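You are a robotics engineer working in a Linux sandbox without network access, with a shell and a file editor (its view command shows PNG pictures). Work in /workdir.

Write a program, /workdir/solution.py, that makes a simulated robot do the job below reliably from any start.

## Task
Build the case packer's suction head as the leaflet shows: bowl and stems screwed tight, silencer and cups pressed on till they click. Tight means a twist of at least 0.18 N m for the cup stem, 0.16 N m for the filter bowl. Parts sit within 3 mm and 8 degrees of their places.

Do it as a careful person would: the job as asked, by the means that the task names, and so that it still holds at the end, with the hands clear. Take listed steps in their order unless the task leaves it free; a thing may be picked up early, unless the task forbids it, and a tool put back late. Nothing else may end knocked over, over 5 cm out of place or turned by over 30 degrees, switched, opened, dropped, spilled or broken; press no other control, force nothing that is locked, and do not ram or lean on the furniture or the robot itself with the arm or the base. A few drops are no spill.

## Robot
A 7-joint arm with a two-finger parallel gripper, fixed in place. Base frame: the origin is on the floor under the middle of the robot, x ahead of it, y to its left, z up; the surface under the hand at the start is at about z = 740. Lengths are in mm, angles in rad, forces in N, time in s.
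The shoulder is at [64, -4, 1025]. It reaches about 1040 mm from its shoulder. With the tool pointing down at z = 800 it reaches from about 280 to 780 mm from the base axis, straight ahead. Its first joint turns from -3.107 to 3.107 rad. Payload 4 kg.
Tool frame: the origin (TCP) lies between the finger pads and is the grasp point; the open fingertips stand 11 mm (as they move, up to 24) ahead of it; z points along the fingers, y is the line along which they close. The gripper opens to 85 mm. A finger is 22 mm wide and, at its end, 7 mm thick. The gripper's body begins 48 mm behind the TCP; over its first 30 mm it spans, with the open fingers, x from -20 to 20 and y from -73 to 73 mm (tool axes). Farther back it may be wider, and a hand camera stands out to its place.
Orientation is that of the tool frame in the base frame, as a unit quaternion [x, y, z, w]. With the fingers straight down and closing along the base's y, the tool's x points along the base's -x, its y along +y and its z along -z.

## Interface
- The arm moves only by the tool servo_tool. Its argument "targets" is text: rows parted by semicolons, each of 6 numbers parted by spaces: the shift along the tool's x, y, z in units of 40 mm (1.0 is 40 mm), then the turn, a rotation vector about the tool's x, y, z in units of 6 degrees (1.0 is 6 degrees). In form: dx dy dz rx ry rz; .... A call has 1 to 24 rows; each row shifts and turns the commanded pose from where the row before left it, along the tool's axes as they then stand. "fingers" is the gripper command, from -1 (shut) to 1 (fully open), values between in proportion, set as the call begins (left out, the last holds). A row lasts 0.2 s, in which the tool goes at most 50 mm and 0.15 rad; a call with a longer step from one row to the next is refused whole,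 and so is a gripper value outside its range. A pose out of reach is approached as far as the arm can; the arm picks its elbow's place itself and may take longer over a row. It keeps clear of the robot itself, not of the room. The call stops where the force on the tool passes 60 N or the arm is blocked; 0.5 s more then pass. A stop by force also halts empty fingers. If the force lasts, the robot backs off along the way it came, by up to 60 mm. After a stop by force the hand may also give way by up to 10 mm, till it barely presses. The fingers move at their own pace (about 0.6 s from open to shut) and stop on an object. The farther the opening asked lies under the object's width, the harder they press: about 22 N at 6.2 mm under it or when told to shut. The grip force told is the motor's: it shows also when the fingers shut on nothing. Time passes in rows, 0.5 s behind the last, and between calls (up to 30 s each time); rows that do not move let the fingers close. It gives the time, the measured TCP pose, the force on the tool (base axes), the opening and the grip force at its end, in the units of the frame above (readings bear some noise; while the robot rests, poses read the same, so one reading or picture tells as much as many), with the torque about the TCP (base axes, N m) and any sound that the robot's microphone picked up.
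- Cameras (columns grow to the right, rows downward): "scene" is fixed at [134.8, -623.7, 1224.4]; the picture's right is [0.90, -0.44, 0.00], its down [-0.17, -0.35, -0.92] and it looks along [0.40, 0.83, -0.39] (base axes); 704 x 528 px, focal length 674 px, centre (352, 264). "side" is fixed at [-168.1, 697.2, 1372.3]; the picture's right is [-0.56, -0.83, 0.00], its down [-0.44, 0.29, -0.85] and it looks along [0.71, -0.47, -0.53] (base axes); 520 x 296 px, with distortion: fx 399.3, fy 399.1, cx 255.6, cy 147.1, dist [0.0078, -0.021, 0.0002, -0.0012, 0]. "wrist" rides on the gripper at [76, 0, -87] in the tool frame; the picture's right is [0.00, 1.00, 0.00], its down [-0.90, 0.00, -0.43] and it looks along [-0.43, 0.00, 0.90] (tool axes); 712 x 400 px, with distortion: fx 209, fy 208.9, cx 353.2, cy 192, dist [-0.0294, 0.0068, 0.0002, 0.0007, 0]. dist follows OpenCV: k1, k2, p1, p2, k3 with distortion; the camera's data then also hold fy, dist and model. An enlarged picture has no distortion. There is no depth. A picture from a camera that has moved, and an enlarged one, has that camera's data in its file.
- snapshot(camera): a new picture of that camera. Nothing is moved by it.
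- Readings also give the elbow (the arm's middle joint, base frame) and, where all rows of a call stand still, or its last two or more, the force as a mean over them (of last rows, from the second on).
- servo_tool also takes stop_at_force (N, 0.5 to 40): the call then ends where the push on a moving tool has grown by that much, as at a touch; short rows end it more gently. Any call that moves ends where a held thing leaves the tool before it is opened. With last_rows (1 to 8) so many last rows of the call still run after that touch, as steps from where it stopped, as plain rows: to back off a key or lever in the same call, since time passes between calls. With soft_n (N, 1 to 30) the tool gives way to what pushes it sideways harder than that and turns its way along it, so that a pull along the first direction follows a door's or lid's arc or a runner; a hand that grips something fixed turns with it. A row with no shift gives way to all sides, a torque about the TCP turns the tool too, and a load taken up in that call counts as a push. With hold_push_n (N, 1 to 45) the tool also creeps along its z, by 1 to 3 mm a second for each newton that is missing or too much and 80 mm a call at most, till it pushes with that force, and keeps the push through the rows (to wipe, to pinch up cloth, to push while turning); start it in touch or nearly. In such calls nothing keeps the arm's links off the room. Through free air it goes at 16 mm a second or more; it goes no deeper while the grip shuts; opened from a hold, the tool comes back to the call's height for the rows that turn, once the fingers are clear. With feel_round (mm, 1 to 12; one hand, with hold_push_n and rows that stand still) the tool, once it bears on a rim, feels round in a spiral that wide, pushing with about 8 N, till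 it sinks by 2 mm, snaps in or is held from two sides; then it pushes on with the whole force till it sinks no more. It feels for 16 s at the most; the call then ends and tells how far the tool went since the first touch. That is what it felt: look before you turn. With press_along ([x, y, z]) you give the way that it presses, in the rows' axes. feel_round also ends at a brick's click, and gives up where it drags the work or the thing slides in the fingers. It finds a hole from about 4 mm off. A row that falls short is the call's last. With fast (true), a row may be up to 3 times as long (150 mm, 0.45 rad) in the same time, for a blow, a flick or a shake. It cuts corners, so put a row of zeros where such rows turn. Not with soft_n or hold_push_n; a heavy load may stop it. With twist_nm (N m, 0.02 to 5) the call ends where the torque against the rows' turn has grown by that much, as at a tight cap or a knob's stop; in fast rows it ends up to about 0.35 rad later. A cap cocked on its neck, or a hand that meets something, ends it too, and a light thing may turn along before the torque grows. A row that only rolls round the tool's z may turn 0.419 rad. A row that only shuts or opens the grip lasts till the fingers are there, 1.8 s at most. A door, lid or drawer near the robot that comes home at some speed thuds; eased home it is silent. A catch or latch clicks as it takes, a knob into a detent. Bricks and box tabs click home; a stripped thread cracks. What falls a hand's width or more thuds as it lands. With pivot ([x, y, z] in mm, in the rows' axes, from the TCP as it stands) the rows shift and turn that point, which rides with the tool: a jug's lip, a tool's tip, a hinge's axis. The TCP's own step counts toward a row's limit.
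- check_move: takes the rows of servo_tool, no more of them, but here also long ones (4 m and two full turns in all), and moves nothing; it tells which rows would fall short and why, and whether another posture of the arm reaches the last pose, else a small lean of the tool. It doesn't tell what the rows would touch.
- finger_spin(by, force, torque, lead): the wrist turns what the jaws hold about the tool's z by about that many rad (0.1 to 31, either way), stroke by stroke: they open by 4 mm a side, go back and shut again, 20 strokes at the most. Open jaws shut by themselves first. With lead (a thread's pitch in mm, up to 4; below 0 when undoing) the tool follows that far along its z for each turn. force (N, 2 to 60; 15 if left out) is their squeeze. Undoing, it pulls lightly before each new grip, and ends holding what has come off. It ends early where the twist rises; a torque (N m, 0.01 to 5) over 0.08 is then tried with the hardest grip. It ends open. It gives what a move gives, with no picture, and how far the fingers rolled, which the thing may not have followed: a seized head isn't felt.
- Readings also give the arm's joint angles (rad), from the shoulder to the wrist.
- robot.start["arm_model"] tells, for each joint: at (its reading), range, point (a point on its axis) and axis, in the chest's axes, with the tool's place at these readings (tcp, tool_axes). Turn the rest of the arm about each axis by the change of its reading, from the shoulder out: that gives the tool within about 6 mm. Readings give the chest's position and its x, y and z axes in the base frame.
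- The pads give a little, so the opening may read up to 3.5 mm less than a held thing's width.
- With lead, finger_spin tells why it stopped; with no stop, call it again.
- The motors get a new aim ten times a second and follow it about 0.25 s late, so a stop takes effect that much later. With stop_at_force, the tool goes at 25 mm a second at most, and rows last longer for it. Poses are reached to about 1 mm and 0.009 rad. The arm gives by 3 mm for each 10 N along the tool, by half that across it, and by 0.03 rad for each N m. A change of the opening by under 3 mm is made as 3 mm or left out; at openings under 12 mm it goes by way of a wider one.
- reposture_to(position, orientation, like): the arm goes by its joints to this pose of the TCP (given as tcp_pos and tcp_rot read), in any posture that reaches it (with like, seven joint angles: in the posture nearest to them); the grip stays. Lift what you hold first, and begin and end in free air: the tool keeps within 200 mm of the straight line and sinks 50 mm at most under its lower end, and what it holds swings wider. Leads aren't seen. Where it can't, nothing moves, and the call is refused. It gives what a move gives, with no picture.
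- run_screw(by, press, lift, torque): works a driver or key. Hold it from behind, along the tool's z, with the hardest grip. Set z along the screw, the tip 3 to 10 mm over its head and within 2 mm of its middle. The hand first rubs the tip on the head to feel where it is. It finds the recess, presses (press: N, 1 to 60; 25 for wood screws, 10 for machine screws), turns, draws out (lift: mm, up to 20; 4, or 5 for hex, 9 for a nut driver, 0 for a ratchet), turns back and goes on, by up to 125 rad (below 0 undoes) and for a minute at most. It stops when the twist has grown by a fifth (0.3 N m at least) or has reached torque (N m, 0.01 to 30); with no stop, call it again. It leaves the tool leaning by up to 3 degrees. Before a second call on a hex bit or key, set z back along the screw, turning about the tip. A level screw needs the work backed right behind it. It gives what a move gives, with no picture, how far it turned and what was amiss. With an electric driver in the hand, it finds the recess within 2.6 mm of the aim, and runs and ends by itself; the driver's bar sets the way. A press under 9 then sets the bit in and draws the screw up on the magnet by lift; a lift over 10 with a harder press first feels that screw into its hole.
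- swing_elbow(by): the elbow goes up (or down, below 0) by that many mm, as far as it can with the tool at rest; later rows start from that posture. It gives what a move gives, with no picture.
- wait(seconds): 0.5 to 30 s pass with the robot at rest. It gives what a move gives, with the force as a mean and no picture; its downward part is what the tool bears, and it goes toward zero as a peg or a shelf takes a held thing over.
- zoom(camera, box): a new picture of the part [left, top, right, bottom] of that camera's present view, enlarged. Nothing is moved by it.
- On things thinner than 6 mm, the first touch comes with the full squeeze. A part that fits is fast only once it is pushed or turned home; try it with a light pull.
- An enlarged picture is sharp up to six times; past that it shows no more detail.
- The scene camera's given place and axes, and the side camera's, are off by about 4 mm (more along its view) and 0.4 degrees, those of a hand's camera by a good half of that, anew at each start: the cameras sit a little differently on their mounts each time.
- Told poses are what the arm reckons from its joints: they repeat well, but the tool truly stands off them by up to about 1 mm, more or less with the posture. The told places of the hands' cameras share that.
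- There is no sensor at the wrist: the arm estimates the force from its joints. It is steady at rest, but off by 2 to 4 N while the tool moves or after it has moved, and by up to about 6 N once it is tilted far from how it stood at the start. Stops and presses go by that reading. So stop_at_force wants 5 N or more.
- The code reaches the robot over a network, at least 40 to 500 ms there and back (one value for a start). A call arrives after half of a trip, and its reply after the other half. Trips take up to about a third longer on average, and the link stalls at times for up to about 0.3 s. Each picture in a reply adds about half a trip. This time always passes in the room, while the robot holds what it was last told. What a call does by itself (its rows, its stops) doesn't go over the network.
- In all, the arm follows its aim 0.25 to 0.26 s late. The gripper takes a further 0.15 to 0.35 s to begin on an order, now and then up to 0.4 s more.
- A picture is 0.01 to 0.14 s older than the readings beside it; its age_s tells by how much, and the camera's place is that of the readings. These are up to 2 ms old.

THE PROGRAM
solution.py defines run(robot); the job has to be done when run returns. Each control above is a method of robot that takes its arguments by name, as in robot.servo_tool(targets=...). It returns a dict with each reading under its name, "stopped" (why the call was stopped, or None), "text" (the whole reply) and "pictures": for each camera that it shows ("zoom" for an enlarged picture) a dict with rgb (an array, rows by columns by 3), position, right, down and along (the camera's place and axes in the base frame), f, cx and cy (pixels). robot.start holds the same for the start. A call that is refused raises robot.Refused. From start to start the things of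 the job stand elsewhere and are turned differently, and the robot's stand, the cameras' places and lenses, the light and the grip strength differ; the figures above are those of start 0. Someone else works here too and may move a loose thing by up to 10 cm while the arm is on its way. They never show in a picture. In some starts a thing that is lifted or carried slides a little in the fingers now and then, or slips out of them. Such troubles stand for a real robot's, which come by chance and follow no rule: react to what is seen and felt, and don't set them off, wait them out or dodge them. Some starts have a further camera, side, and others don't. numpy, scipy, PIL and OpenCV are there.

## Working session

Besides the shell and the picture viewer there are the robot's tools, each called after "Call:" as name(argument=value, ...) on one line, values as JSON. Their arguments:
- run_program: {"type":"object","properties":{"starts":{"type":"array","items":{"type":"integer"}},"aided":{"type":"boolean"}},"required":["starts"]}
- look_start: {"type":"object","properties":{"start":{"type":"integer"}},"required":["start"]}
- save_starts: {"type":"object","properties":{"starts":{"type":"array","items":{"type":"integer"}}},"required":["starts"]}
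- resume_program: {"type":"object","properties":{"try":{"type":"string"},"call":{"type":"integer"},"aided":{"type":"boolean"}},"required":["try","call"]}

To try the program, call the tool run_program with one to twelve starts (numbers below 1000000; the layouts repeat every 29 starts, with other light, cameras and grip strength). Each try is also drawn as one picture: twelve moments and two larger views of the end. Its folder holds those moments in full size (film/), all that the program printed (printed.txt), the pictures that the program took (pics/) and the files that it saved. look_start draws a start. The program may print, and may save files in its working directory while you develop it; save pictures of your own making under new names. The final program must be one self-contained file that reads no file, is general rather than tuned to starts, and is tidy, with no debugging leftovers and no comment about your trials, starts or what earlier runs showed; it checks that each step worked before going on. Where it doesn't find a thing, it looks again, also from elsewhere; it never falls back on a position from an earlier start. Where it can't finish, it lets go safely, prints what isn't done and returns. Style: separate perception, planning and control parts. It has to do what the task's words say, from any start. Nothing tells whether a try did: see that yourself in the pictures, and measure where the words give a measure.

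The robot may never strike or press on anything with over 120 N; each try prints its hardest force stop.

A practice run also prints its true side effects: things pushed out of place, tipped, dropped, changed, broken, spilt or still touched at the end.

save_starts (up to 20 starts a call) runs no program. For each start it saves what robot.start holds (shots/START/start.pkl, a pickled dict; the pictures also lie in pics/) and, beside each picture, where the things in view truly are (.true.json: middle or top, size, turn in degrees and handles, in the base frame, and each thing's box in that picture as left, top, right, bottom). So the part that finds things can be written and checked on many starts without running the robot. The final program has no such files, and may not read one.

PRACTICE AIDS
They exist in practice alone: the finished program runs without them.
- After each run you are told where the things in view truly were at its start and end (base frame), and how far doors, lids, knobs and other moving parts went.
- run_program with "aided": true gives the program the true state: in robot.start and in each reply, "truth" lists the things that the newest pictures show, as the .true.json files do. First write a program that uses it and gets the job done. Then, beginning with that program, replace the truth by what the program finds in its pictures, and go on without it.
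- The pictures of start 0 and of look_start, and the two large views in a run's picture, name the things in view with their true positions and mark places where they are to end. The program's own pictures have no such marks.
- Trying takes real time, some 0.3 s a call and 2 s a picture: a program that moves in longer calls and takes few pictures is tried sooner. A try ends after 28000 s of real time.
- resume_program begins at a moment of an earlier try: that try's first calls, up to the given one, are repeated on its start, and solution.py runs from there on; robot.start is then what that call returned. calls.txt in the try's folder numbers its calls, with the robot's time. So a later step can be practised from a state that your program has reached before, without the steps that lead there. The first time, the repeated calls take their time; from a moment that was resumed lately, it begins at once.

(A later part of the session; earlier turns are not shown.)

```bash
cd /workdir; cat dev/src/g_plan.py
```

```text
# ======================================================================================
# Planning
# ======================================================================================


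@dataclass(frozen=True)
class Handling:
    """How a kind of part is gripped."""
    width: float        # the opening that the fingers read on it
    height: float       # where on the standing part the pads bear
    overlap: float      # how far the fingertips reach past that place
    lying_height: float  # the same on the lying part
    give: float = 4.5   # how much less than that width they may read


HANDLING = {
    ELEMENT: Handling(23.4, 29.0, 9.0, 20.0),
    BOWL: Handling(45.2, 25.0, 11.0, 24.0),
    SILENCER: Handling(18.0, 25.0, 9.0, 20.0),
    RING: Handling(23.5, 6.0, 4.5, 4.0),
    STEM: Handling(25.6, 14.0, 8.5, 15.0),
    STRAINER: Handling(12.0, 15.5, 5.0, 10.0),
    CUP: Handling(38.0, 33.0, 9.0, 27.0, give=15.0),
}
LIGHT_GRIP = 36.0   # the opening that holds a cup and leaves it round enough to go on its stem
TIP_CLEARANCE = 1.5
MOVE = 4.0      # the cost of setting a part down and taking it anew
LEAN_RANGE = np.radians([-62, 42])
TOPPLING_SLANT = 0.86
MAX_ROLL = 1.75
HOVER = 30.0    # how high over the table a part is held before it is set down
MAX_SAG = 35.0  # how far a part can slide down between the pads and still be held


@lru_cache(maxsize=None)
def hand_points(opening):
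    return np.vstack([box.surface(6.0 if box.half[0] < 12 else 10.0) for box in finger_boxes(opening)]
                     + [box.surface(17.0) for box in BODY_BOXES])


def wrist_of(pose):
    return pose.p - WRIST_TO_TCP * pose.R[:, 2] - SHOULDER


def easy_yaw(point):
    """The yaw that leaves the last joint in the middle of its range: the camera on the far side."""
    return np.pi + np.arctan2(point[1] - SHOULDER[1], point[0] - SHOULDER[0])


def roll_of(pose):
    return wrap(pose.yaw - easy_yaw(SHOULDER + wrist_of(pose)))


def joints_for(pose):
    """The joint angles with the elbow straight up, or None out of the arm's range."""
    wrist = wrist_of(pose)
    cosine = (wrist @ wrist - UPPER_ARM ** 2 - FOREARM ** 2) / (2 * UPPER_ARM * FOREARM)
    if abs(cosine) > 1:
        return None
    base, elbow = np.arctan2(wrist[1], wrist[0]), np.arccos(cosine)
    shoulder = (np.arctan2(norm(wrist[:2]), wrist[2])
                - np.arctan2(FOREARM * np.sin(elbow), UPPER_ARM + FOREARM * cosine))
    hand = (rot_z(base) @ rot_y(shoulder + elbow)).T @ pose.R @ rot_z(np.pi)
    swivel, bend = -np.arctan2(hand[1, 2], hand[0, 2]), np.arccos(np.clip(hand[2, 2], -1, 1))
    roll = -np.arctan2(hand[2, 1], -hand[2, 0])
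    if abs(swivel) > np.pi / 2:
        swivel, bend, roll = wrap(swivel + np.pi), -bend, wrap(roll + np.pi)
    return np.array([base, shoulder, 0.0, elbow, swivel, bend, roll])


def reachable(pose):
    joints = joints_for(pose)
    return (WRIST_RANGE[0] < norm(wrist_of(pose)) < WRIST_RANGE[1] and abs(roll_of(pose)) < MAX_ROLL
            and abs(joints[5]) < WRIST_BEND_LIMIT and abs(joints[6]) < 2.6)


def strain(pose):
    """A cost that grows as the arm nears being stretched or folded."""
    distance, (folded, stretched) = norm(wrist_of(pose)), WRIST_RANGE
    return float(ramp(distance, stretched - 35, stretched) + ramp(-distance, -folded - 25, -folded))


class Room:
    """What the robot knows of the table and the things on it."""

    def __init__(self, plate, furniture, table):
        self.plate, self.furniture, self.table = plate, furniture, table
        self.loose, self.mounted = [], []

    @property
    def fixed(self):
        return self.plate.boxes + self.plate.fittings + self.furniture + self.mounted

    def on_table(self, point, margin):
        return cv2.pointPolygonTest(self.table, (float(point[0]), float(point[1])), True) > margin

    def add(self, part):
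        self.remove(part)
        self.loose.insert(0, part)

    def remove(self, part):
        self.loose = [other for other in self.loose if norm(other.middle - part.middle) > 6]

    def in_front_of(self, part, eye):
        """The known things that may hide some of a loose part from there."""
        support = self.support(part)
        upright = [thing for thing in self.plate.fittings + self.mounted
                   if not support or norm((thing.middle - eye)[:2]) < norm((part.middle - eye)[:2])]
        return [thing for thing in [self.plate.slab] + upright if thing not in support]

    def at_site(self, point):
        """The fittings and mounted parts that stand at that place, from the lowest up."""
        return [part for part in self.plate.fittings + self.mounted if norm((part.foot - point)[:2]) < 5]

    def support(self, part):
        """What a loose part rests on, other than the table."""
        return [self.plate.slab] + self.at_site(part.middle) if part.bottom > PLATE_Z - 10 else []

    def gap(self, points, without=(), enough=25.0):
        """The least distance from the points to anything but the table, at most `enough`."""
        points = points[np.argsort(points[:, 2])]
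        low, high = points.min(0), points.max(0)
        for thing in self.fixed + self.loose:
            extent = (np.abs(thing.R) @ thing.half if isinstance(thing, Box)
                      else np.abs(thing.axis) * thing.kind.length / 2 + thing.kind.radius)
            reach = extent + max(enough, 0.0)
            if (thing.middle + reach > low).all() and (thing.middle - reach < high).all() and thing not in without:
                near = points[:np.searchsorted(points[:, 2], thing.middle[2] + reach[2]) + 1]
                enough = min(enough, thing.distance(near).min())
        return enough

    def hand_gap(self, pose, opening, held=None, without=(), enough=25.0):
        """The room left round the hand and what it holds (given in the tool's frame)."""
        points = hand_points(round(opening))
        behind_pads = points[points[:, 2] < fingertip(opening) - 30]
        enough = min(enough, pose.p[2] + (behind_pads @ pose.R[2]).min() - TABLE_Z)
        if held is not None:
            points = np.vstack([points, held.circles(held.kind.profile, 12).reshape(-1, 3)])
        return self.gap(pose.p + points @ pose.R.T, without, enough)

    def in_the_jaws(self, pick):
        """Whether the closing fingers would meet another loose part."""
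        near = [other for other in self.loose if 6 < norm(other.middle - pick.part.middle) < 80]
        return any(other.distance(pick.grasp.p + hand_points(round(opening)) @ pick.grasp.R.T).min() < 0
                   for other in near for opening in (pick.width, (pick.width + pick.opening) / 2))


@dataclass
class Pick:
    """A way to take a part.

    `lean` is the tool's tilt that sets it down as wanted, `slack` how much wider than the part the
    fingers open, `aside` how far they stand off its middle. A shallow grip uses the pads' very ends.
    """
    part: Part
    yaw: float
    tilt: float
    lean: float
    endwise: bool = False
    slack: float = 16.0
    aside: float = 0.0
    shallow: bool = False

    @property
    def width(self):
        return self.part.kind.length if self.endwise else HANDLING[self.part.kind].width

    @property
    def opening(self):
        return min((self.part.kind.length if self.endwise else 2 * self.part.kind.radius) + self.slack, WIDE_OPEN)

    @property
    def ready_to_mount(self):
        return self.part.upright and self.tilt == 0.0 and self.aside == 0.0 and not self.shallow

    @cached_property
    def grasp(self):
        """The pose at which the pads cover the place to hold while their low corner stays clear."""
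        part, how = self.part, HANDLING[self.part.kind]
        sin, cos = abs(np.sin(self.tilt)), np.cos(self.tilt)
        if part.lies:
            height, overlap = part.kind.length / 2 if self.endwise else how.lying_height, 7.0
        else:
            height, overlap = how.height if part.upright else part.kind.length / 2, how.overlap
        overlap = 2.5 if self.shallow else overlap
        spare = part.at(height)[2] - part.bottom - TIP_CLEARANCE
        share = min(1.0, spare / (overlap * cos + PAD_HALF * sin))
        overlap, inset = share * overlap, share * PAD_HALF
        if part.lies and self.lean != self.tilt and not part.kind.flat:
            height = max(height, overlap * sin + (2 * PAD_HALF - inset) * cos + 2.0)
        x, _, z = Pose(STILL, self.yaw, self.tilt).R.T
        return Pose(part.at(height) - (fingertip(self.width) - overlap) * z
                    + np.sign(self.tilt) * (inset - PAD_HALF) * x + self.aside * heading(self.yaw), self.yaw, self.tilt)

    @cached_property
    def standoff(self):
        """The pose from which the camera sees the whole part beyond the fingertips."""
        grasp = self.grasp
        held = self.part.into(grasp)
        nearest = held.circles(held.kind.profile, 12)[..., 2].min()
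        return grasp.backed(fingertip(self.opening) - nearest + 16.0)


def pick_options(part):
    """All ways to take the part, each with a cost for the moves that it leaves to be done."""
    def moves_only(cost, pick):
        asides = (0.0, 7.0, -7.0) if abs(pick.tilt) < 0.45 else (0.0,)
        return [(cost + abs(pick.tilt) + 0.2 * abs(aside), replace(pick, aside=aside)) for aside in asides]

    tilts = np.radians([0, 12, -12, 24, -24, 32, -36, 40, -45, -54, -61])
    options = []
    if part.lies:
        for way in [part] + ([replace(part, axis=-part.axis)] if part.kind.reversible else []):
            for sign, yaw in ((1, way.yaw), (-1, way.yaw + np.pi)):
                for tilt in tilts:
                    lean = tilt + sign * (TOPPLING_SLANT if part.kind.flat else np.pi / 2 - np.arcsin(way.axis[2]))
                    options.append((MOVE + abs(tilt) + abs(lean) ** 2 - 1.2, Pick(way, yaw, tilt, lean)))
                    options += moves_only(2 * MOVE, Pick(way, yaw, tilt, tilt))
                    if not part.kind.soft:
                        options += moves_only(2 * MOVE + 1, Pick(way, yaw + np.pi / 2, tilt, tilt, endwise=True))
                    options += [(2 * MOVE + 1 + abs(tilt) + 4 * abs(skew),
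                                 Pick(way, yaw + skew, tilt, tilt, slack=16 + 45 * abs(skew)))
                                for skew in (0.22, -0.22, 0.44, -0.44)]
    else:
        for yaw in easy_yaw(part.middle) + np.radians(np.arange(-105, 106, 15)):
            options += [(0.0, Pick(part, yaw, 0.0, 0.0))] if part.upright else []
            for tilt in tilts:
                options += moves_only(MOVE if part.upright else 3 * MOVE, Pick(part, yaw, tilt, tilt))
                if tilt and not part.upright:
                    lean = tilt - np.sign(tilt) * (np.pi / 2 + lying_rise(part.kind))
                    options.append((2 * MOVE, Pick(part, yaw, tilt, lean)))
    return [(cost, pick) for cost, pick in options if LEAN_RANGE[0] < pick.lean < LEAN_RANGE[1]]


def tight_options(part, plate):
    """More finely graded ways that only get a part out of a tight place."""
    if part.lies:
        moves, tilts, asides = 2, (0, 7, -7, 16, -16), (0.0, 8.0, -8.0)
        ways = [(part.yaw + quarter * np.pi / 2 + skew, quarter % 2 == 1, abs(skew))
                for quarter in range(0, 4, 2 if part.kind.soft else 1) for skew in np.linspace(-0.6, 0.6, 9)]
    else:
        moves, tilts, asides = 1 if part.upright else 3, (0, 3, -3, 6, -6, 9, -9, 16, -16), (0.0, 4.0, -4.0, 8.0, -8.0)
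        ways = [(plate.yaw + quarter * np.pi / 2, False, 0.0) for quarter in range(4)]
    return [(moves * MOVE + 1.5 + abs(tilt) + 0.2 * abs(aside) + 4 * skew + shallow,
             Pick(part, yaw, tilt, tilt, endwise, 16 + (15 if endwise else 45) * skew, aside, shallow))
            for yaw, endwise, skew in ways if skew < 0.35 or not endwise
            for tilt in np.radians(tilts) for aside in asides for shallow in (False, True)]


def lying_rise(kind):
    return np.arcsin(Part.lying(kind, (0.0, 0.0), 0.0, 0.0).axis[2])


def cheapest(options, price):
    """The option with the least sum of its own cost and its price, which is never below zero."""
    best, best_total = None, np.inf
    for cost, option in sorted(options, key=lambda entry: entry[0]):
        if cost >= best_total:
            break
        total = cost + price(option)
        if total < best_total:
            best, best_total = option, total
    return best, best_total


def crowding(gap, ample, least):
    """The price of passing things this closely."""
    return np.inf if gap < least else 7.0 * (max(ample - gap, 0.0) / ample) ** 2


def plan_pick(room, part, shunned=(), dearest=np.inf, ignoring=()):
    """The best way to take the part, and its cost; shunned are poses that the arm failed to reach."""
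    def price(pick):
        grasp = pick.grasp
        if not (reachable(grasp) and reachable(pick.standoff)) or is_among(grasp, shunned):
            return np.inf
        gap, standoff, held = 9.0, pick.standoff, pick.part.into(grasp)
        for pose, carried in ((grasp, None), (standoff, held), (grasp.backed(15.0), None),
                              (standoff.shifted(20 * UP), held), (standoff.shifted(45 * UP), held)):
            gap = room.hand_gap(pose, pick.opening, carried, [part, *room.support(part), *ignoring], gap)
            if gap < 0.5:
                return np.inf
        return (crowding(gap, 9.0, 0.5) + crowding(gap, 2.5, 0.5) + 3 * MOVE * room.in_the_jaws(pick)
                + 0.3 * abs(roll_of(grasp)) + strain(grasp))

    options = [option for option in pick_options(part) + tight_options(part, room.plate) if option[0] < dearest]
    return cheapest(options + [(cost + 0.8, replace(pick, slack=pick.slack - 8)) for cost, pick in options], price)


def plan_fetch(room, parts, hand, shunned):
    """The best way to take one of the parts, else a neighbour that is in the way; those on the plate go first."""
    def best(candidates):
        plans = [plan_pick(room, part, shunned) for part in candidates]
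        plans = [(cost + norm(pick.part.middle - hand.p) / 1000 - 20 * bool(room.support(pick.part)), pick)
                 for pick, cost in plans if pick]
        return min(plans, key=lambda plan: plan[0])[1] if plans else None

    return best(parts) or best(other for part in parts for other in room.loose
                               if other is not part and norm(other.middle - part.middle) < 110
                               and plan_pick(room, part, shunned, ignoring=[other])[0])


def is_among(pose, others):
    return any(abs(wrap(pose.yaw - other.yaw)) < 0.2 and abs(pose.tilt - other.tilt) < 0.1
               and norm((pose.p - other.p)[:2]) < 70 for other in others)


def plan_set_down(room, held, width, lean, start, shunned=()):
    """The pose that rests the held part on a free spot where it is easy to take again."""
    def price(pose):
        gap = 20.0
        for step, opening in ((pose, width + 14), (pose.shifted(35 * UP), width), (pose.backed(50.0), width + 14)):
            gap = room.hand_gap(step, opening, enough=gap)
        resting = held.out_of(pose)
        if gap < 4.0 or resting.upright:
            return crowding(gap, 20.0, 4.0)
        moves_left = 1 if resting.lies else 2
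        next_cost = plan_pick(room, resting, shunned, (moves_left + 0.9) * MOVE)[1]
        return crowding(gap, 20.0, 4.0) + next_cost - moves_left * MOVE

    options = []
    for radius in np.arange(380.0, 700.0, 35.0):
        for azimuth in np.radians(np.arange(-54, 55, 4.5)):
            spot = radius * heading(azimuth) + (TABLE_Z + 15) * UP
            free = room.gap(np.array([spot, spot + 25 * UP]), enough=110.0)
            if free < 45 or not room.on_table(spot, 90) or any(norm((spot - bad.p)[:2]) < 90 for bad in shunned):
                continue
            for roll in (0.0, 0.55, -0.55, 1.1, -1.1, 1.6, -1.6):
                pose = Pose(spot, easy_yaw(spot) + roll, lean)
                resting = held.out_of(pose)
                pose = pose.shifted(np.r_[(spot - resting.middle)[:2], TABLE_Z - resting.bottom])
                if all(map(reachable, (pose, pose.shifted((HOVER + MAX_SAG) * UP), pose.backed(50.0)))):
                    way = norm(spot - start.p) + norm(spot[:2] - room.plate.xy)
                    options.append((way / 400 + (110 - free) / 25 + 0.6 * abs(roll) + 2 * strain(pose), pose))
    return cheapest(options, price)[0]


def plan_mount(room, seated, held, opening):
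    """The pose, straight from above, that puts the held part where it is to sit."""
    def price(pose):
        return crowding(room.hand_gap(pose, opening, without=room.support(seated), enough=10.0), 10.0, -3.0)

    options = []
    for roll in np.radians(np.arange(-90, 91, 15)):
        pose = Pose(seated.foot, easy_yaw(seated.foot) + roll)
        pose = pose.shifted(seated.foot - held.out_of(pose).foot)
        if reachable(pose) and reachable(pose.shifted(60 * UP)):
            options.append((0.5 * abs(roll), pose))
    return cheapest(options, price)[0]


def plan_nudge(room, part, yaw):
    """A pick round a part on its site, crosswise to that yaw and as wide as there is room for; or None."""
    picks = [Pick(part, yaw + turn, 0.0, 0.0, slack=slack)
             for slack in (44, 28, 14) for turn in (np.pi / 2, -np.pi / 2)]
    return next((pick for pick in picks if reachable(pick.grasp) and reachable(pick.grasp.shifted(60 * UP))
                 and room.hand_gap(pick.grasp, pick.opening, without=room.support(part)) > 2.0), None)


def sweep(start, goal):
    """Poses a row apart that swing the wrist round the arm's base from start to goal."""
    def polar(pose):
        wrist = wrist_of(pose)
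        return np.array([norm(wrist[:2]), np.arctan2(wrist[1], wrist[0]), pose.p[2], roll_of(pose), pose.tilt])

    def pose_at(share):
        radius, azimuth, z, roll, tilt = first + share * (last - first)
        pose = Pose(SHOULDER + radius * heading(azimuth), np.pi + azimuth + roll, tilt)
        return pose.shifted(WRIST_TO_TCP * pose.R[:, 2]).at_height(z)

    first, last = polar(start), polar(goal)
    rough = [pose_at(share) for share in np.linspace(0, 1, 9)]
    count = 8 * max(max(norm(b.p - a.p) / 45, np.hypot(b.yaw - a.yaw, b.tilt - a.tilt) / 0.135)
                    for a, b in zip(rough, rough[1:]))
    return [pose_at(share) for share in np.linspace(0, 1, int(count) + 2)[1:]]


def plan_route(room, start, goal, opening, held=None):
    """Up, across and down to the goal, no higher than it takes to pass over everything."""
    best_gap, best = -np.inf, None
    for z in [goal.p[2]] + [z for z in np.arange(800.0, 1020.0, 30.0) if z > goal.p[2] + 10]:
        ends = [pose if pose.p[2] >= z else within_reach(pose.at_height(z)) for pose in (start, goal)]
        routes = [sweep(*ends)]
        if z > 900:
            middle = routes[0][len(routes[0]) // 2]
            drawn_in = within_reach(middle, 420.0)
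            routes.append(sweep(ends[0], drawn_in) + sweep(drawn_in, ends[1]))
        for across_way in routes:
            gap = 22.0
            if norm((goal.p - start.p)[:2]) > 12 or abs(wrap(goal.yaw - start.yaw)) + abs(goal.tilt - start.tilt) > 0.1:
                for pose in across_way[:-1] or across_way:
                    gap = room.hand_gap(pose, opening, held, enough=gap)
                    if held is not None:
                        gap = min(gap, held.out_of(pose).bottom - TABLE_Z)
                    if gap <= best_gap:
                        break
            if gap > best_gap:
                best_gap, best = gap, [ends[0]] + across_way + [goal]
            if best_gap >= 22.0:
                return best
    return best


def within_reach(pose, limit=WRIST_RANGE[1] + 3):
    """The pose, moved toward or away from the arm's base if the wrist would be out of range."""
    wrist = wrist_of(pose)
    low, high = (np.sqrt(max(distance ** 2 - wrist[2] ** 2, 0.0)) for distance in (WRIST_RANGE[0] - 6, limit))
    radius = norm(wrist[:2])
    return pose.shifted((np.clip(radius, low, high) / radius - 1) * wrist * (1, 1, 0))


def camera_at(position, yaw, tilt=0.0):
    """The tool pose that puts the camera there."""
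    pose = Pose(np.asarray(position, float), yaw, tilt)
    return pose.shifted(-pose.R @ CAMERA_IN_TOOL)


def survey_poses(start, staggered=False):
    """Two arcs of views over the table, beginning on the side where the hand is."""
    side = 1.0 if start.p[1] > 0 else -1.0
    arcs = (((430.0, -8, (62, 31, 0, -31, -62)), (725.0, -27, (-50, -30, -10, 10, 30, 50))) if not staggered else
            ((420.0, 6, (48, 16, -16, -48)), (600.0, -10, (-60, -40, -20, 0, 20, 40, 60)),
             (760.0, -32, (40, 20, 0, -20, -40))))
    spots = [(radius * heading(side * np.radians(azimuth)) + 1090 * UP, np.radians(tilt))
             for radius, tilt, azimuths in arcs for azimuth in azimuths]
    return [within_reach(camera_at(spot, easy_yaw(spot), tilt)) for spot, tilt in spots]


def calibration_poses(plate):
    """Views of the plate from two heights and all round, the camera always over the plate.

    The two from its ends tell a turn of the plate from a turn of the camera on its mount.
    """
    poses = []
    views = (-90, 235, 0), (0, 235, -105), (0, 235, 105), (90, 235, 0), (45, 160, 0), (-45, 160, 0)
    for roll, height, aside in views:
        yaw = easy_yaw(plate.point((0.0, 0.0))) + np.radians(roll)
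        spot = (aside, 0.0) - 0.45 * PLATE_HALF * heading(yaw - plate.yaw)[:2]
        poses.append(within_reach(camera_at(plate.point(np.clip(spot, 6 - PLATE_HALF, PLATE_HALF - 6), height), yaw)))
    return poses


def plan_looks(room, point):
    """Poses for wide views of a place from two sides."""
    poses = []
    for roll in (0.55, -0.55):
        options = []
        for height in (270.0, 320.0):
            for tilt in np.radians([-10, -22, -34]):
                for back in (0.0, 70.0, 140.0):
                    yaw = easy_yaw(point) + roll
                    spot = np.array([*point[:2], TABLE_Z + height]) + (back - 30) * heading(yaw)
                    pose = camera_at(spot, yaw, tilt)
                    if reachable(pose):
                        options.append((height / 100 + abs(tilt + back / 300 + 0.15) * 3 + back / 70, pose))
        best = cheapest(options, lambda pose: crowding(room.hand_gap(pose, WIDE_OPEN), 25.0, 15.0))[0]
        poses += [best] if best else []
    return poses


def settled(part):
    """How a part that is let go on the table will rest."""
    if part.lies:
        return Part.lying(part.kind, part.middle, part.yaw, TABLE_Z)
    return Part(part.kind, np.r_[part.middle[:2], TABLE_Z + part.kind.length / 2], UP if part.upright else -UP)


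def centred(held, endwise):
    """The part, in the tool's frame, after the closing pads have centred and squared it."""
    axis = np.array([0.0, np.sign(held.axis[1]), 0.0]) if endwise else unit(held.axis * (1, 0, 1))
    return Part(held.kind, held.middle * (1, 0, 1), axis)


def squared_up(held, lean):
    """The lean nearest to the given one at which the held part would rest as it is let go."""
    pose = Pose(STILL, 0.0, lean)
    now = held.out_of(pose)
    if abs(now.axis[1]) > 0.7 or held.kind.flat:
        return lean
    wanted = settled(now).axis
    return float(np.clip(lean + wrap(np.arctan2(wanted[2], wanted[0]) - np.arctan2(now.axis[2], now.axis[0])),
                         *LEAN_RANGE))


def adapted(room, pick, seen):
    """The pick for the part as a close look shows it, or None if it has to be planned anew."""
    if seen.axis @ pick.part.axis < 0.9:
        return None
    pick = replace(pick, part=seen, yaw=pick.yaw + (wrap(seen.yaw - pick.part.yaw) if seen.lies else 0.0))
    clear = room.hand_gap(pick.grasp, pick.opening, without=room.support(seen)) >= 0.5
    return pick if clear and reachable(pick.grasp) and reachable(pick.standoff) else None
```

```bash
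cd /workdir; cat dev/src/i_job.py
```

```text
# ======================================================================================
# The job
# ======================================================================================


@dataclass(frozen=True)
class Step:
    """One part to be mounted. Heights are those of its foot over the plate."""
    kind: Kind
    site: tuple
    entry: float        # where it first can meet what takes it
    rest: float         # where it comes to rest by itself
    seat: float         # where it ends
    pitch: float = 0.0  # of its thread
    clicks: bool = False

    @property
    def play(self):
        """How far over its resting height the part still counts as being on."""
        return max(2.0, 0.3 * (self.entry - self.rest))


STEPS = ([Step(ELEMENT, POST, 20.0, 0.0, 0.0),
          Step(BOWL, POST, 8.0, 6.5, 0.6, pitch=2.0),
          Step(SILENCER, NIPPLE, 20.0, 6.5, 6.0, clicks=True)]
         + [Step(RING, stud, 18.0, 0.0, 0.0) for stud in STUDS]
         + [Step(STEM, stud, 18.0, 14.3, 8.0, pitch=1.5) for stud in STUDS]
         + [Step(STRAINER, stud, 58.0, 49.8, 49.8) for stud in STUDS]
         + [Step(CUP, stud, 58.0, 45.7, 44.5, clicks=True) for stud in STUDS])
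TIGHTENING_TORQUES = (0.3, 0.3, 0.3, 0.25, 0.25, 0.22)
PRESSING_FORCES = (12.0, 22.0, 33.0)
TRIES_PER_STEP = 8
CROOKED = np.radians(5.5)


class Job:
    def __init__(self, robot):
        self.arm = Arm(robot)
        self.room = None
        self.held = None            # the part in the hand, in the tool's frame
        self.sag = 0.0              # how much lower than that it may hang
        self.site_error = STILL     # where the present site was last seen, against the plate's model
        self.shunned = []
        self.done = []

    # ---- getting to know the table ---------------------------------------------------

    def survey(self):
        """Finds the plate, the furniture and the parts, and calibrates the camera on the plate."""
        self.arm.unwind(easy_yaw(self.arm.p))
        looks = self.overview(staggered=False)
        for staggered in (True, False):
            looks += self.overview(staggered)
            plate = find_plate(looks)
            if plate:
                ground = free_map(looks, TABLE_Z)
                leaflet = find_leaflet(ground, plate)
                clutter, table = find_clutter(ground, plate.boxes + leaflet)
                self.room = Room(plate, leaflet + clutter, table)
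                if self.calibrate():
                    for view, _ in looks:
                        view.remount(self.arm.mount)
                    return self.update_parts(looks)
        raise Setback("the plate was not found")

    def overview(self, staggered):
        """Wide views from high over the table."""
        looks = []
        for pose in survey_poses(self.arm.pose, staggered):
            self.arm.follow(sweep(self.arm.pose, pose), fingers=1.0)
            view = self.arm.look()
            looks.append((view, Colours(view)))
            if self.arm.miss(pose)[0] > 40:
                self.arm.untwist()
        return looks

    def view_plate(self, poses):
        views = []
        for pose in poses:
            self.travel(pose, tolerance=10.0, opening=WIDE_OPEN)
            views.append(self.arm.look_at(self.room.plate.slab.corners(14.0)))
        return views

    def calibrate(self):
        """Refines the plate's place and the camera's mount together; tells whether they fit."""
        views = self.view_plate(calibration_poses(self.room.plate))
        plate, mount, _ = adjust_plate(views, self.room.plate, (), (9, 6, 3, 1.5), self.arm.mount)
        plate = collar_end_first(views, plate)
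        plate, mount, match = adjust_plate(views, plate, (STUD, COLLAR, PIN), (1.2, 0.8, 0.6), mount)
        if match > 0.5:
            self.room.plate, self.arm.mount = plate, mount
        return match > 0.5

    def update_parts(self, looks):
        self.room.loose = loose_parts(looks, self.room)

    def look_from(self, poses):
        looks = []
        for pose in poses:
            self.travel(pose, tolerance=10.0, opening=WIDE_OPEN)
            view = self.arm.look()
            looks.append((view, Colours(view)))
        self.update_parts(looks)

    def look_around(self, point):
        self.look_from(plan_looks(self.room, point))

    def search_plate(self, kind):
        """Looks for a part that has fallen on the plate."""
        part = find_on_plate(self.view_plate(calibration_poses(self.room.plate)[:4]), self.room, kind)
        if part:
            self.room.add(part)

    def missing(self, kind):
        """How many more parts of that kind are needed than are known to lie about."""
        return kind.count - sum(thing.kind is kind for thing in self.done + self.room.loose)

    def choose(self, kind):
        """The easiest part of that kind and the way to take it; searches the table if there is none."""
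        wanted = kind.count - sum(step.kind is kind for step in self.done)
        searches = [lambda: self.look_from(survey_poses(self.arm.pose, staggered=True)), self.shunned.clear,
                    lambda: self.search_plate(kind), lambda: self.look_from(survey_poses(self.arm.pose))]
        while True:
            parts = [part for part in self.room.loose if part.kind is kind]
            for candidates in (parts[:wanted], parts[wanted:]):
                pick = plan_fetch(self.room, candidates, self.arm.pose, self.shunned)
                if pick:
                    return pick
            if not searches:
                raise Failure(f"no {kind.name} was found within reach")
            searches.pop(0)()

    # ---- moving parts about ----------------------------------------------------------

    def travel(self, goal, tolerance=3.0, opening=None):
        arm = self.arm
        options = {} if opening is None else {"fingers": finger_command(opening)}
        lowest = self.held and self.held.shifted(np.array([0.0, 0.0, self.sag]))
        for last_try in (False, True):
            route = plan_route(self.room, arm.pose, goal, max(opening or 0.0, arm.opening), lowest)
            try:
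                return arm.travel(route, tolerance, **options)
            except OutOfReach:
                if last_try:
                    self.shunned.append(goal)
                    raise
                self.straighten()

    def straighten(self):
        """Takes the hand up and toward the base, where the arm has room to get back into its plain posture."""
        arm = self.arm
        high = within_reach(arm.pose.at_height(max(arm.p[2], 960.0)), 660.0)
        arm.follow([high] + sweep(high, within_reach(Pose(high.p, easy_yaw(high.p)), 520.0)))
        arm.untwist()

    def fetch(self, kind):
        """Ends with a part of that kind upright in the hand, taken straight from above."""
        for _ in range(8):
            if self.arm.wrist_flipped:
                self.straighten()
            pick = self.close_in(self.choose(kind))
            if pick is None:
                continue
            steady = self.take(pick)
            if steady and pick.part.kind is kind and pick.ready_to_mount:
                return
            self.set_down(pick.lean)
        raise Setback(f"no {kind.name} could be taken")

    def close_in(self, pick):
        """Brings the hand before the part and looks; returns the pick for the part as it is, if that will do."""
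        room, part = self.room, pick.part
        self.travel(pick.standoff, opening=pick.opening)
        view = self.arm.look_at(part.bounds(11.0))
        seen = find_resting(view, part, view.hidden(room.in_front_of(part, view.origin), 1.5))
        room.remove(part)
        if seen is None:
            self.look_around(part.middle)
            if any(norm(other.middle - part.middle) < 6 for other in room.loose):
                self.shunned.append(pick.grasp)
            return None
        pick = adapted(room, pick, seen)
        if pick is None:
            room.add(seen)
        return pick

    def reach(self, pick):
        """Puts the open fingers round the part."""
        arm, grasp = self.arm, pick.grasp
        way_in = (grasp.p - arm.p) @ grasp.R[:, 2]
        if not arm.creep([grasp.backed(way_in - 3), grasp]):
            arm.follow([pick.standoff], 25.0)
            self.shunned.append(grasp)
            raise Setback("the fingers met something")

    def grasp(self, pick, lightly=False):
        """Closes the fingers on the part."""
        arm = self.arm
        self.reach(pick)
        if lightly:
            arm.grip_lightly(LIGHT_GRIP)
        else:
            arm.grip(0.0)
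        if not (arm.grips and -HANDLING[pick.part.kind].give < arm.opening - pick.width < 3.0):
            arm.release(pick.opening)
            arm.follow([pick.standoff], 25.0)
            raise Setback(f"the fingers did not close on the {pick.part.kind.name}")
        self.held, self.sag, arm.holding = centred(pick.part.into(arm.pose), pick.endwise), 0.0, True

    def take(self, pick):
        """Grips the part and lifts it; tells whether it sits in the fingers as it was gripped."""
        self.grasp(pick, lightly=pick.part.kind.soft and pick.ready_to_mount)
        self.arm.follow([pick.standoff], 25.0)
        return self.measure_held()

    def measure_held(self, view=None):
        """Updates how the part sits in the fingers; tells whether it has stayed in place."""
        view = view or self.arm.look_at(self.held.out_of(self.arm.pose).bounds(10.0))
        part, moved = fit_held(view, self.held.out_of(view.pose))
        self.held = part.into(view.pose)
        if moved:
            self.sag = MAX_SAG
        return not moved

    def hover(self, lean):
        """Brings the held part over a free spot of the table; returns the pose that rests it there."""
        arm = self.arm
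        for _ in range(2):
            lean = squared_up(self.held, lean)
            pose = plan_set_down(self.room, self.held, arm.opening, lean, arm.pose, self.shunned)
            if pose is None:
                raise Setback("there is no free spot on the table")
            self.travel(pose.shifted((HOVER + self.sag) * UP))
            if self.measure_held() or abs(squared_up(self.held, lean) - lean) < 0.05:
                break
        return pose.shifted((TABLE_Z - self.held.out_of(pose).bottom) * UP)

    def set_down(self, lean):
        """Rests the held part on the table and lets go; tries a second spot if it meets something early."""
        arm = self.arm
        if self.held.kind.soft:
            arm.grip(0.0)
        for last_try in (False, True):
            pose = self.hover(lean)
            arm.holding = False
            if arm.creep([pose.shifted((8 + self.sag) * UP)]):
                arm.feel_along([pose.shifted(-18 * UP)], step=1.2)
            elif not last_try and arm.grips:
                self.shunned.append(pose)
                arm.holding = True
                arm.follow([pose.shifted((HOVER + MAX_SAG) * UP)], 25.0)
                continue
            return self.let_go()

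    def let_go(self):
        """Opens the fingers on a part that rests and draws them clear of it."""
        arm, held = self.arm, self.held
        self.held = None
        self.room.add(settled(held.out_of(arm.pose)))
        arm.release(max(arm.opening, 2 * held.kind.radius) + 12)
        arm.follow([arm.pose.backed(fingertip(arm.opening) - held.bounds(0.0)[:, 2].min() + 12)], 25.0)

    # ---- mounting --------------------------------------------------------------------

    def mount(self, step):
        """Takes a part to its place and makes it fast."""
        self.fetch(step.kind)
        pose = self.align(step)
        if step.kind.soft:
            self.slip_on(step, pose)
            if not self.finish(step, nudges=4):
                raise Setback(f"the {step.kind.name} did not go on")
        else:
            self.insert(step, pose)
            self.fasten(step)

    def fasten(self, step):
        if step.pitch:
            self.screw(step)
        elif step.clicks:
            self.click(step)
        self.confirm(step)

    def seated(self, step):
        return Part.standing(step.kind, self.room.plate.point(step.site, step.seat))

    def top_of_site(self, step):
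        """The height over the plate of the highest thing at the step's site."""
        return max(part.top[2] for part in self.room.at_site(self.seated(step).foot)) - PLATE_Z

    def mounting_pose(self, step, held):
        pose = plan_mount(self.room, self.seated(step), held, 2 * step.kind.radius + 10)
        if pose is None:
            raise Failure(f"the {step.kind.name}'s place is out of reach")
        return pose

    def align(self, step):
        """Holds the part over its place, measures both and returns the tool's pose for the seated part."""
        arm, room, seated = self.arm, self.room, self.seated(step)
        pose, below = self.mounting_pose(step, self.held), room.at_site(seated.foot)
        self.travel(pose.shifted((self.top_of_site(step) + 2 * step.kind.radius + 16 - step.seat) * UP))
        view = arm.look_at(np.vstack([self.held.out_of(arm.pose).bounds(6.0)] + [part.bounds(14.0) for part in below]))
        if not self.measure_held(view):
            raise Setback(f"the {step.kind.name} has moved in the fingers")
        self.site_error = site_offset(view, room, below, self.held.out_of(view.pose))
        return pose.shifted(seated.foot + self.site_error - self.held.out_of(pose).foot)

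    def foot_height(self):
        return self.held.out_of(self.arm.pose).foot[2] - PLATE_Z

    def lower(self, step, pose, to):
        """Lowers the held part onto its site till it meets something or its foot is at that height."""
        def at(height):
            return pose.shifted((height - step.seat) * UP)

        top = self.top_of_site(step)
        if self.arm.creep([at(top + 16), at(top + 8)]):
            self.arm.feel_along([at(top + 5), at(to)])

    def give_up_site(self, step):
        """Lifts the held part off its site again."""
        arm = self.arm
        arm.follow([arm.pose.shifted(max(self.top_of_site(step) + 15 - self.foot_height(), 10.0) * UP)], 4.0)
        return Setback(f"the {step.kind.name} did not go home")

    def insert(self, step, pose):
        """Lowers the held part until it rests where it should."""
        def is_on():
            return self.foot_height() < step.rest + step.play

        arm = self.arm
        self.lower(step, pose, step.rest - 2.0)
        if not is_on() and self.foot_height() < self.top_of_site(step) + 3:
            arm.press(8.0, 1.0, feel_round=3.0)
            if not is_on():
                arm.feel_along([arm.pose.at_height(pose.p[2] + step.rest - 2.0 - step.seat)])
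        if not is_on():
            raise self.give_up_site(step)

    def slip_on(self, step, pose):
        """Sets a lightly held part on what takes it, the fingers sliding along it if it sticks, and lets it sink."""
        self.arm.holding = False
        self.lower(step, pose, step.rest)
        if self.foot_height() > step.entry + 1.5:
            self.arm.holding = True
            raise self.give_up_site(step)
        self.held = None
        self.arm.release(2 * step.kind.radius + 3)
        self.arm.wait(1.0)

    def screw(self, step):
        """Turns the part until the twist has risen to the torque."""
        arm, yaw = self.arm, self.arm.pose.yaw
        self.held = None
        tight = any(arm.spin(step.pitch, torque) for torque in TIGHTENING_TORQUES)
        arm.unwind(yaw)
        if not tight:
            raise Setback(f"the {step.kind.name} did not come tight")

    def click(self, step):
        """Presses the part on until it clicks."""
        arm = self.arm
        for force in PRESSING_FORCES:
            if not arm.latched:
                arm.press(force, 1.6, soft_n=2.0)
        if not arm.latched:
            if step.kind.soft:
                arm.grip(LIGHT_GRIP - 2)
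            raise self.give_up_site(step)

    def examine(self, step, rise):
        """The step's part as it stands on its site, up to `rise` over its seat; None if it is not there."""
        seated = self.seated(step).shifted(self.site_error)
        view = self.arm.look_at(np.vstack([seated.bounds(8.0), seated.shifted(rise * UP).bounds(8.0)]))
        hidden = view.hidden(margin=1.5)
        fit = fit_on_site(view, seated, rise, hidden)
        is_there = fit.match > GOOD_MATCH and norm((fit.part.foot - seated.foot)[:2]) < 4.5
        return fit.part if is_there and has_its_colour(view, fit.part, hidden) else None

    def is_down(self, step, part):
        return self.stands_under(part, step.seat + (2.0 if step.pitch else 4.0))

    def is_on(self, step, part):
        return self.stands_under(part, step.rest + step.play)

    @staticmethod
    def stands_under(part, height):
        return part is not None and part.foot[2] - PLATE_Z < height and part.axis[2] > np.cos(CROOKED)

    def confirm(self, step):
        """Lets go, draws back and looks whether the part sits at its place."""
        arm = self.arm
        self.held = None
        arm.release(2 * step.kind.radius + 9)
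        arm.follow([arm.pose.at_height(self.seated(step).top[2] + 45)], 25.0)
        if not self.is_down(step, self.examine(step, 8.0)):
            raise Setback(f"the {step.kind.name} is not at its place")

    # ---- going on with a part that has been let go -----------------------------------

    def revisit(self, step, nudges):
        """Looks at the step's site with the empty hand; returns the part that stands there, if any."""
        seated, rise = self.seated(step), self.top_of_site(step) - step.seat
        pose = self.mounting_pose(step, seated.into(Pick(seated, 0.0, 0.0, 0.0).grasp))
        self.travel(pose.at_height(seated.top[2] + rise + 45), opening=2 * step.kind.radius + 20)
        part = self.examine(step, rise)
        while nudges and not self.is_on(step, part) and self.nudge(step):
            part, nudges = self.examine(step, rise), nudges - 1
        return part

    def nudge(self, step):
        """Closes the fingers loosely round the site from another side, which rights a part that hangs there crooked."""
        arm = self.arm
        resting = self.seated(step).shifted(self.site_error + (step.rest - step.seat) * UP)
        pick = plan_nudge(self.room, resting, arm.pose.yaw)
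        if pick is None:
            return False
        above = pick.grasp.at_height(arm.p[2])
        self.travel(above, opening=pick.opening)
        if arm.creep([pick.grasp]):
            arm.grip(2 * step.kind.radius + 1.5)
            arm.wait(0.5)
            arm.grip(2 * step.kind.radius + 20)
        arm.follow([above], 25.0)
        return True

    def finish(self, step, nudges):
        """Makes fast what stands on the step's site; tells whether the right part was there."""
        part = self.revisit(step, nudges)
        if not self.is_on(step, part):
            if part is not None:
                self.room.add(part)
            return False
        if step.pitch or (step.clicks and not self.arm.latched):
            seated = self.seated(step).shifted(self.site_error)
            resting = seated.shifted((part.foot[2] - seated.foot[2]) * UP)
            self.grasp(Pick(resting, self.arm.pose.yaw, 0.0, 0.0, slack=14.0))
            self.fasten(step)
        return True

    def resume(self, step):
        """After a setback: empties the hand, finds out where the part is and goes on from there."""
        arm, room, place = self.arm, self.room, self.arm.p
        arm.wait(2.0)
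        lost = not (arm.holding and arm.grips)
        if lost:
            self.held, arm.holding = None, False
        else:
            self.sag = MAX_SAG
            self.set_down(0.0)
        at_plate, at_site = room.plate.covers(place, 60.0), norm((place - self.seated(step).foot)[:2]) < 25
        if at_plate and self.finish(step, nudges=2 if at_site and (lost or step.kind.soft) else 0):
            return
        if lost:
            self.look_around(place)
            if at_plate and self.missing(step.kind) > 0:
                self.search_plate(step.kind)
        self.mount(step)

    # ---- the whole job ---------------------------------------------------------------

    def work_through(self, step):
        self.arm.sounds.clear()
        self.site_error = STILL
        for attempt in [self.mount] + [self.resume] * (TRIES_PER_STEP - 1):
            try:
                attempt(step)
            except Setback as setback:
                print(f"Setback: {setback}.")
            else:
                self.room.mounted.append(self.seated(step))
                self.done.append(step)
                return
        raise Failure(f"the {step.kind.name} could not be mounted")

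    def run(self):
        try:
            self.survey()
            for step in STEPS:
                self.work_through(step)
        except (Setback, Failure) as reason:
            print(f"Stopped: {reason}.")
        self.withdraw()
        undone = [step.kind.name for step in STEPS[len(self.done):]]
        print("Not mounted: " + ", ".join(undone) + "." if undone else "The suction head is built.")

    def withdraw(self):
        """Puts down what is held and takes the hand away."""
        try:
            if self.arm.holding and self.arm.grips:
                self.set_down(0.0)
            self.arm.holding = False
            self.arm.follow([self.arm.pose.at_height(max(self.arm.p[2], 940.0))])
            self.arm.follow([within_reach(self.arm.pose.at_height(1000.0), 560.0)])
        except Setback as setback:
            print(f"While withdrawing: {setback}.")


def run(robot):
    Job(robot).run()
```

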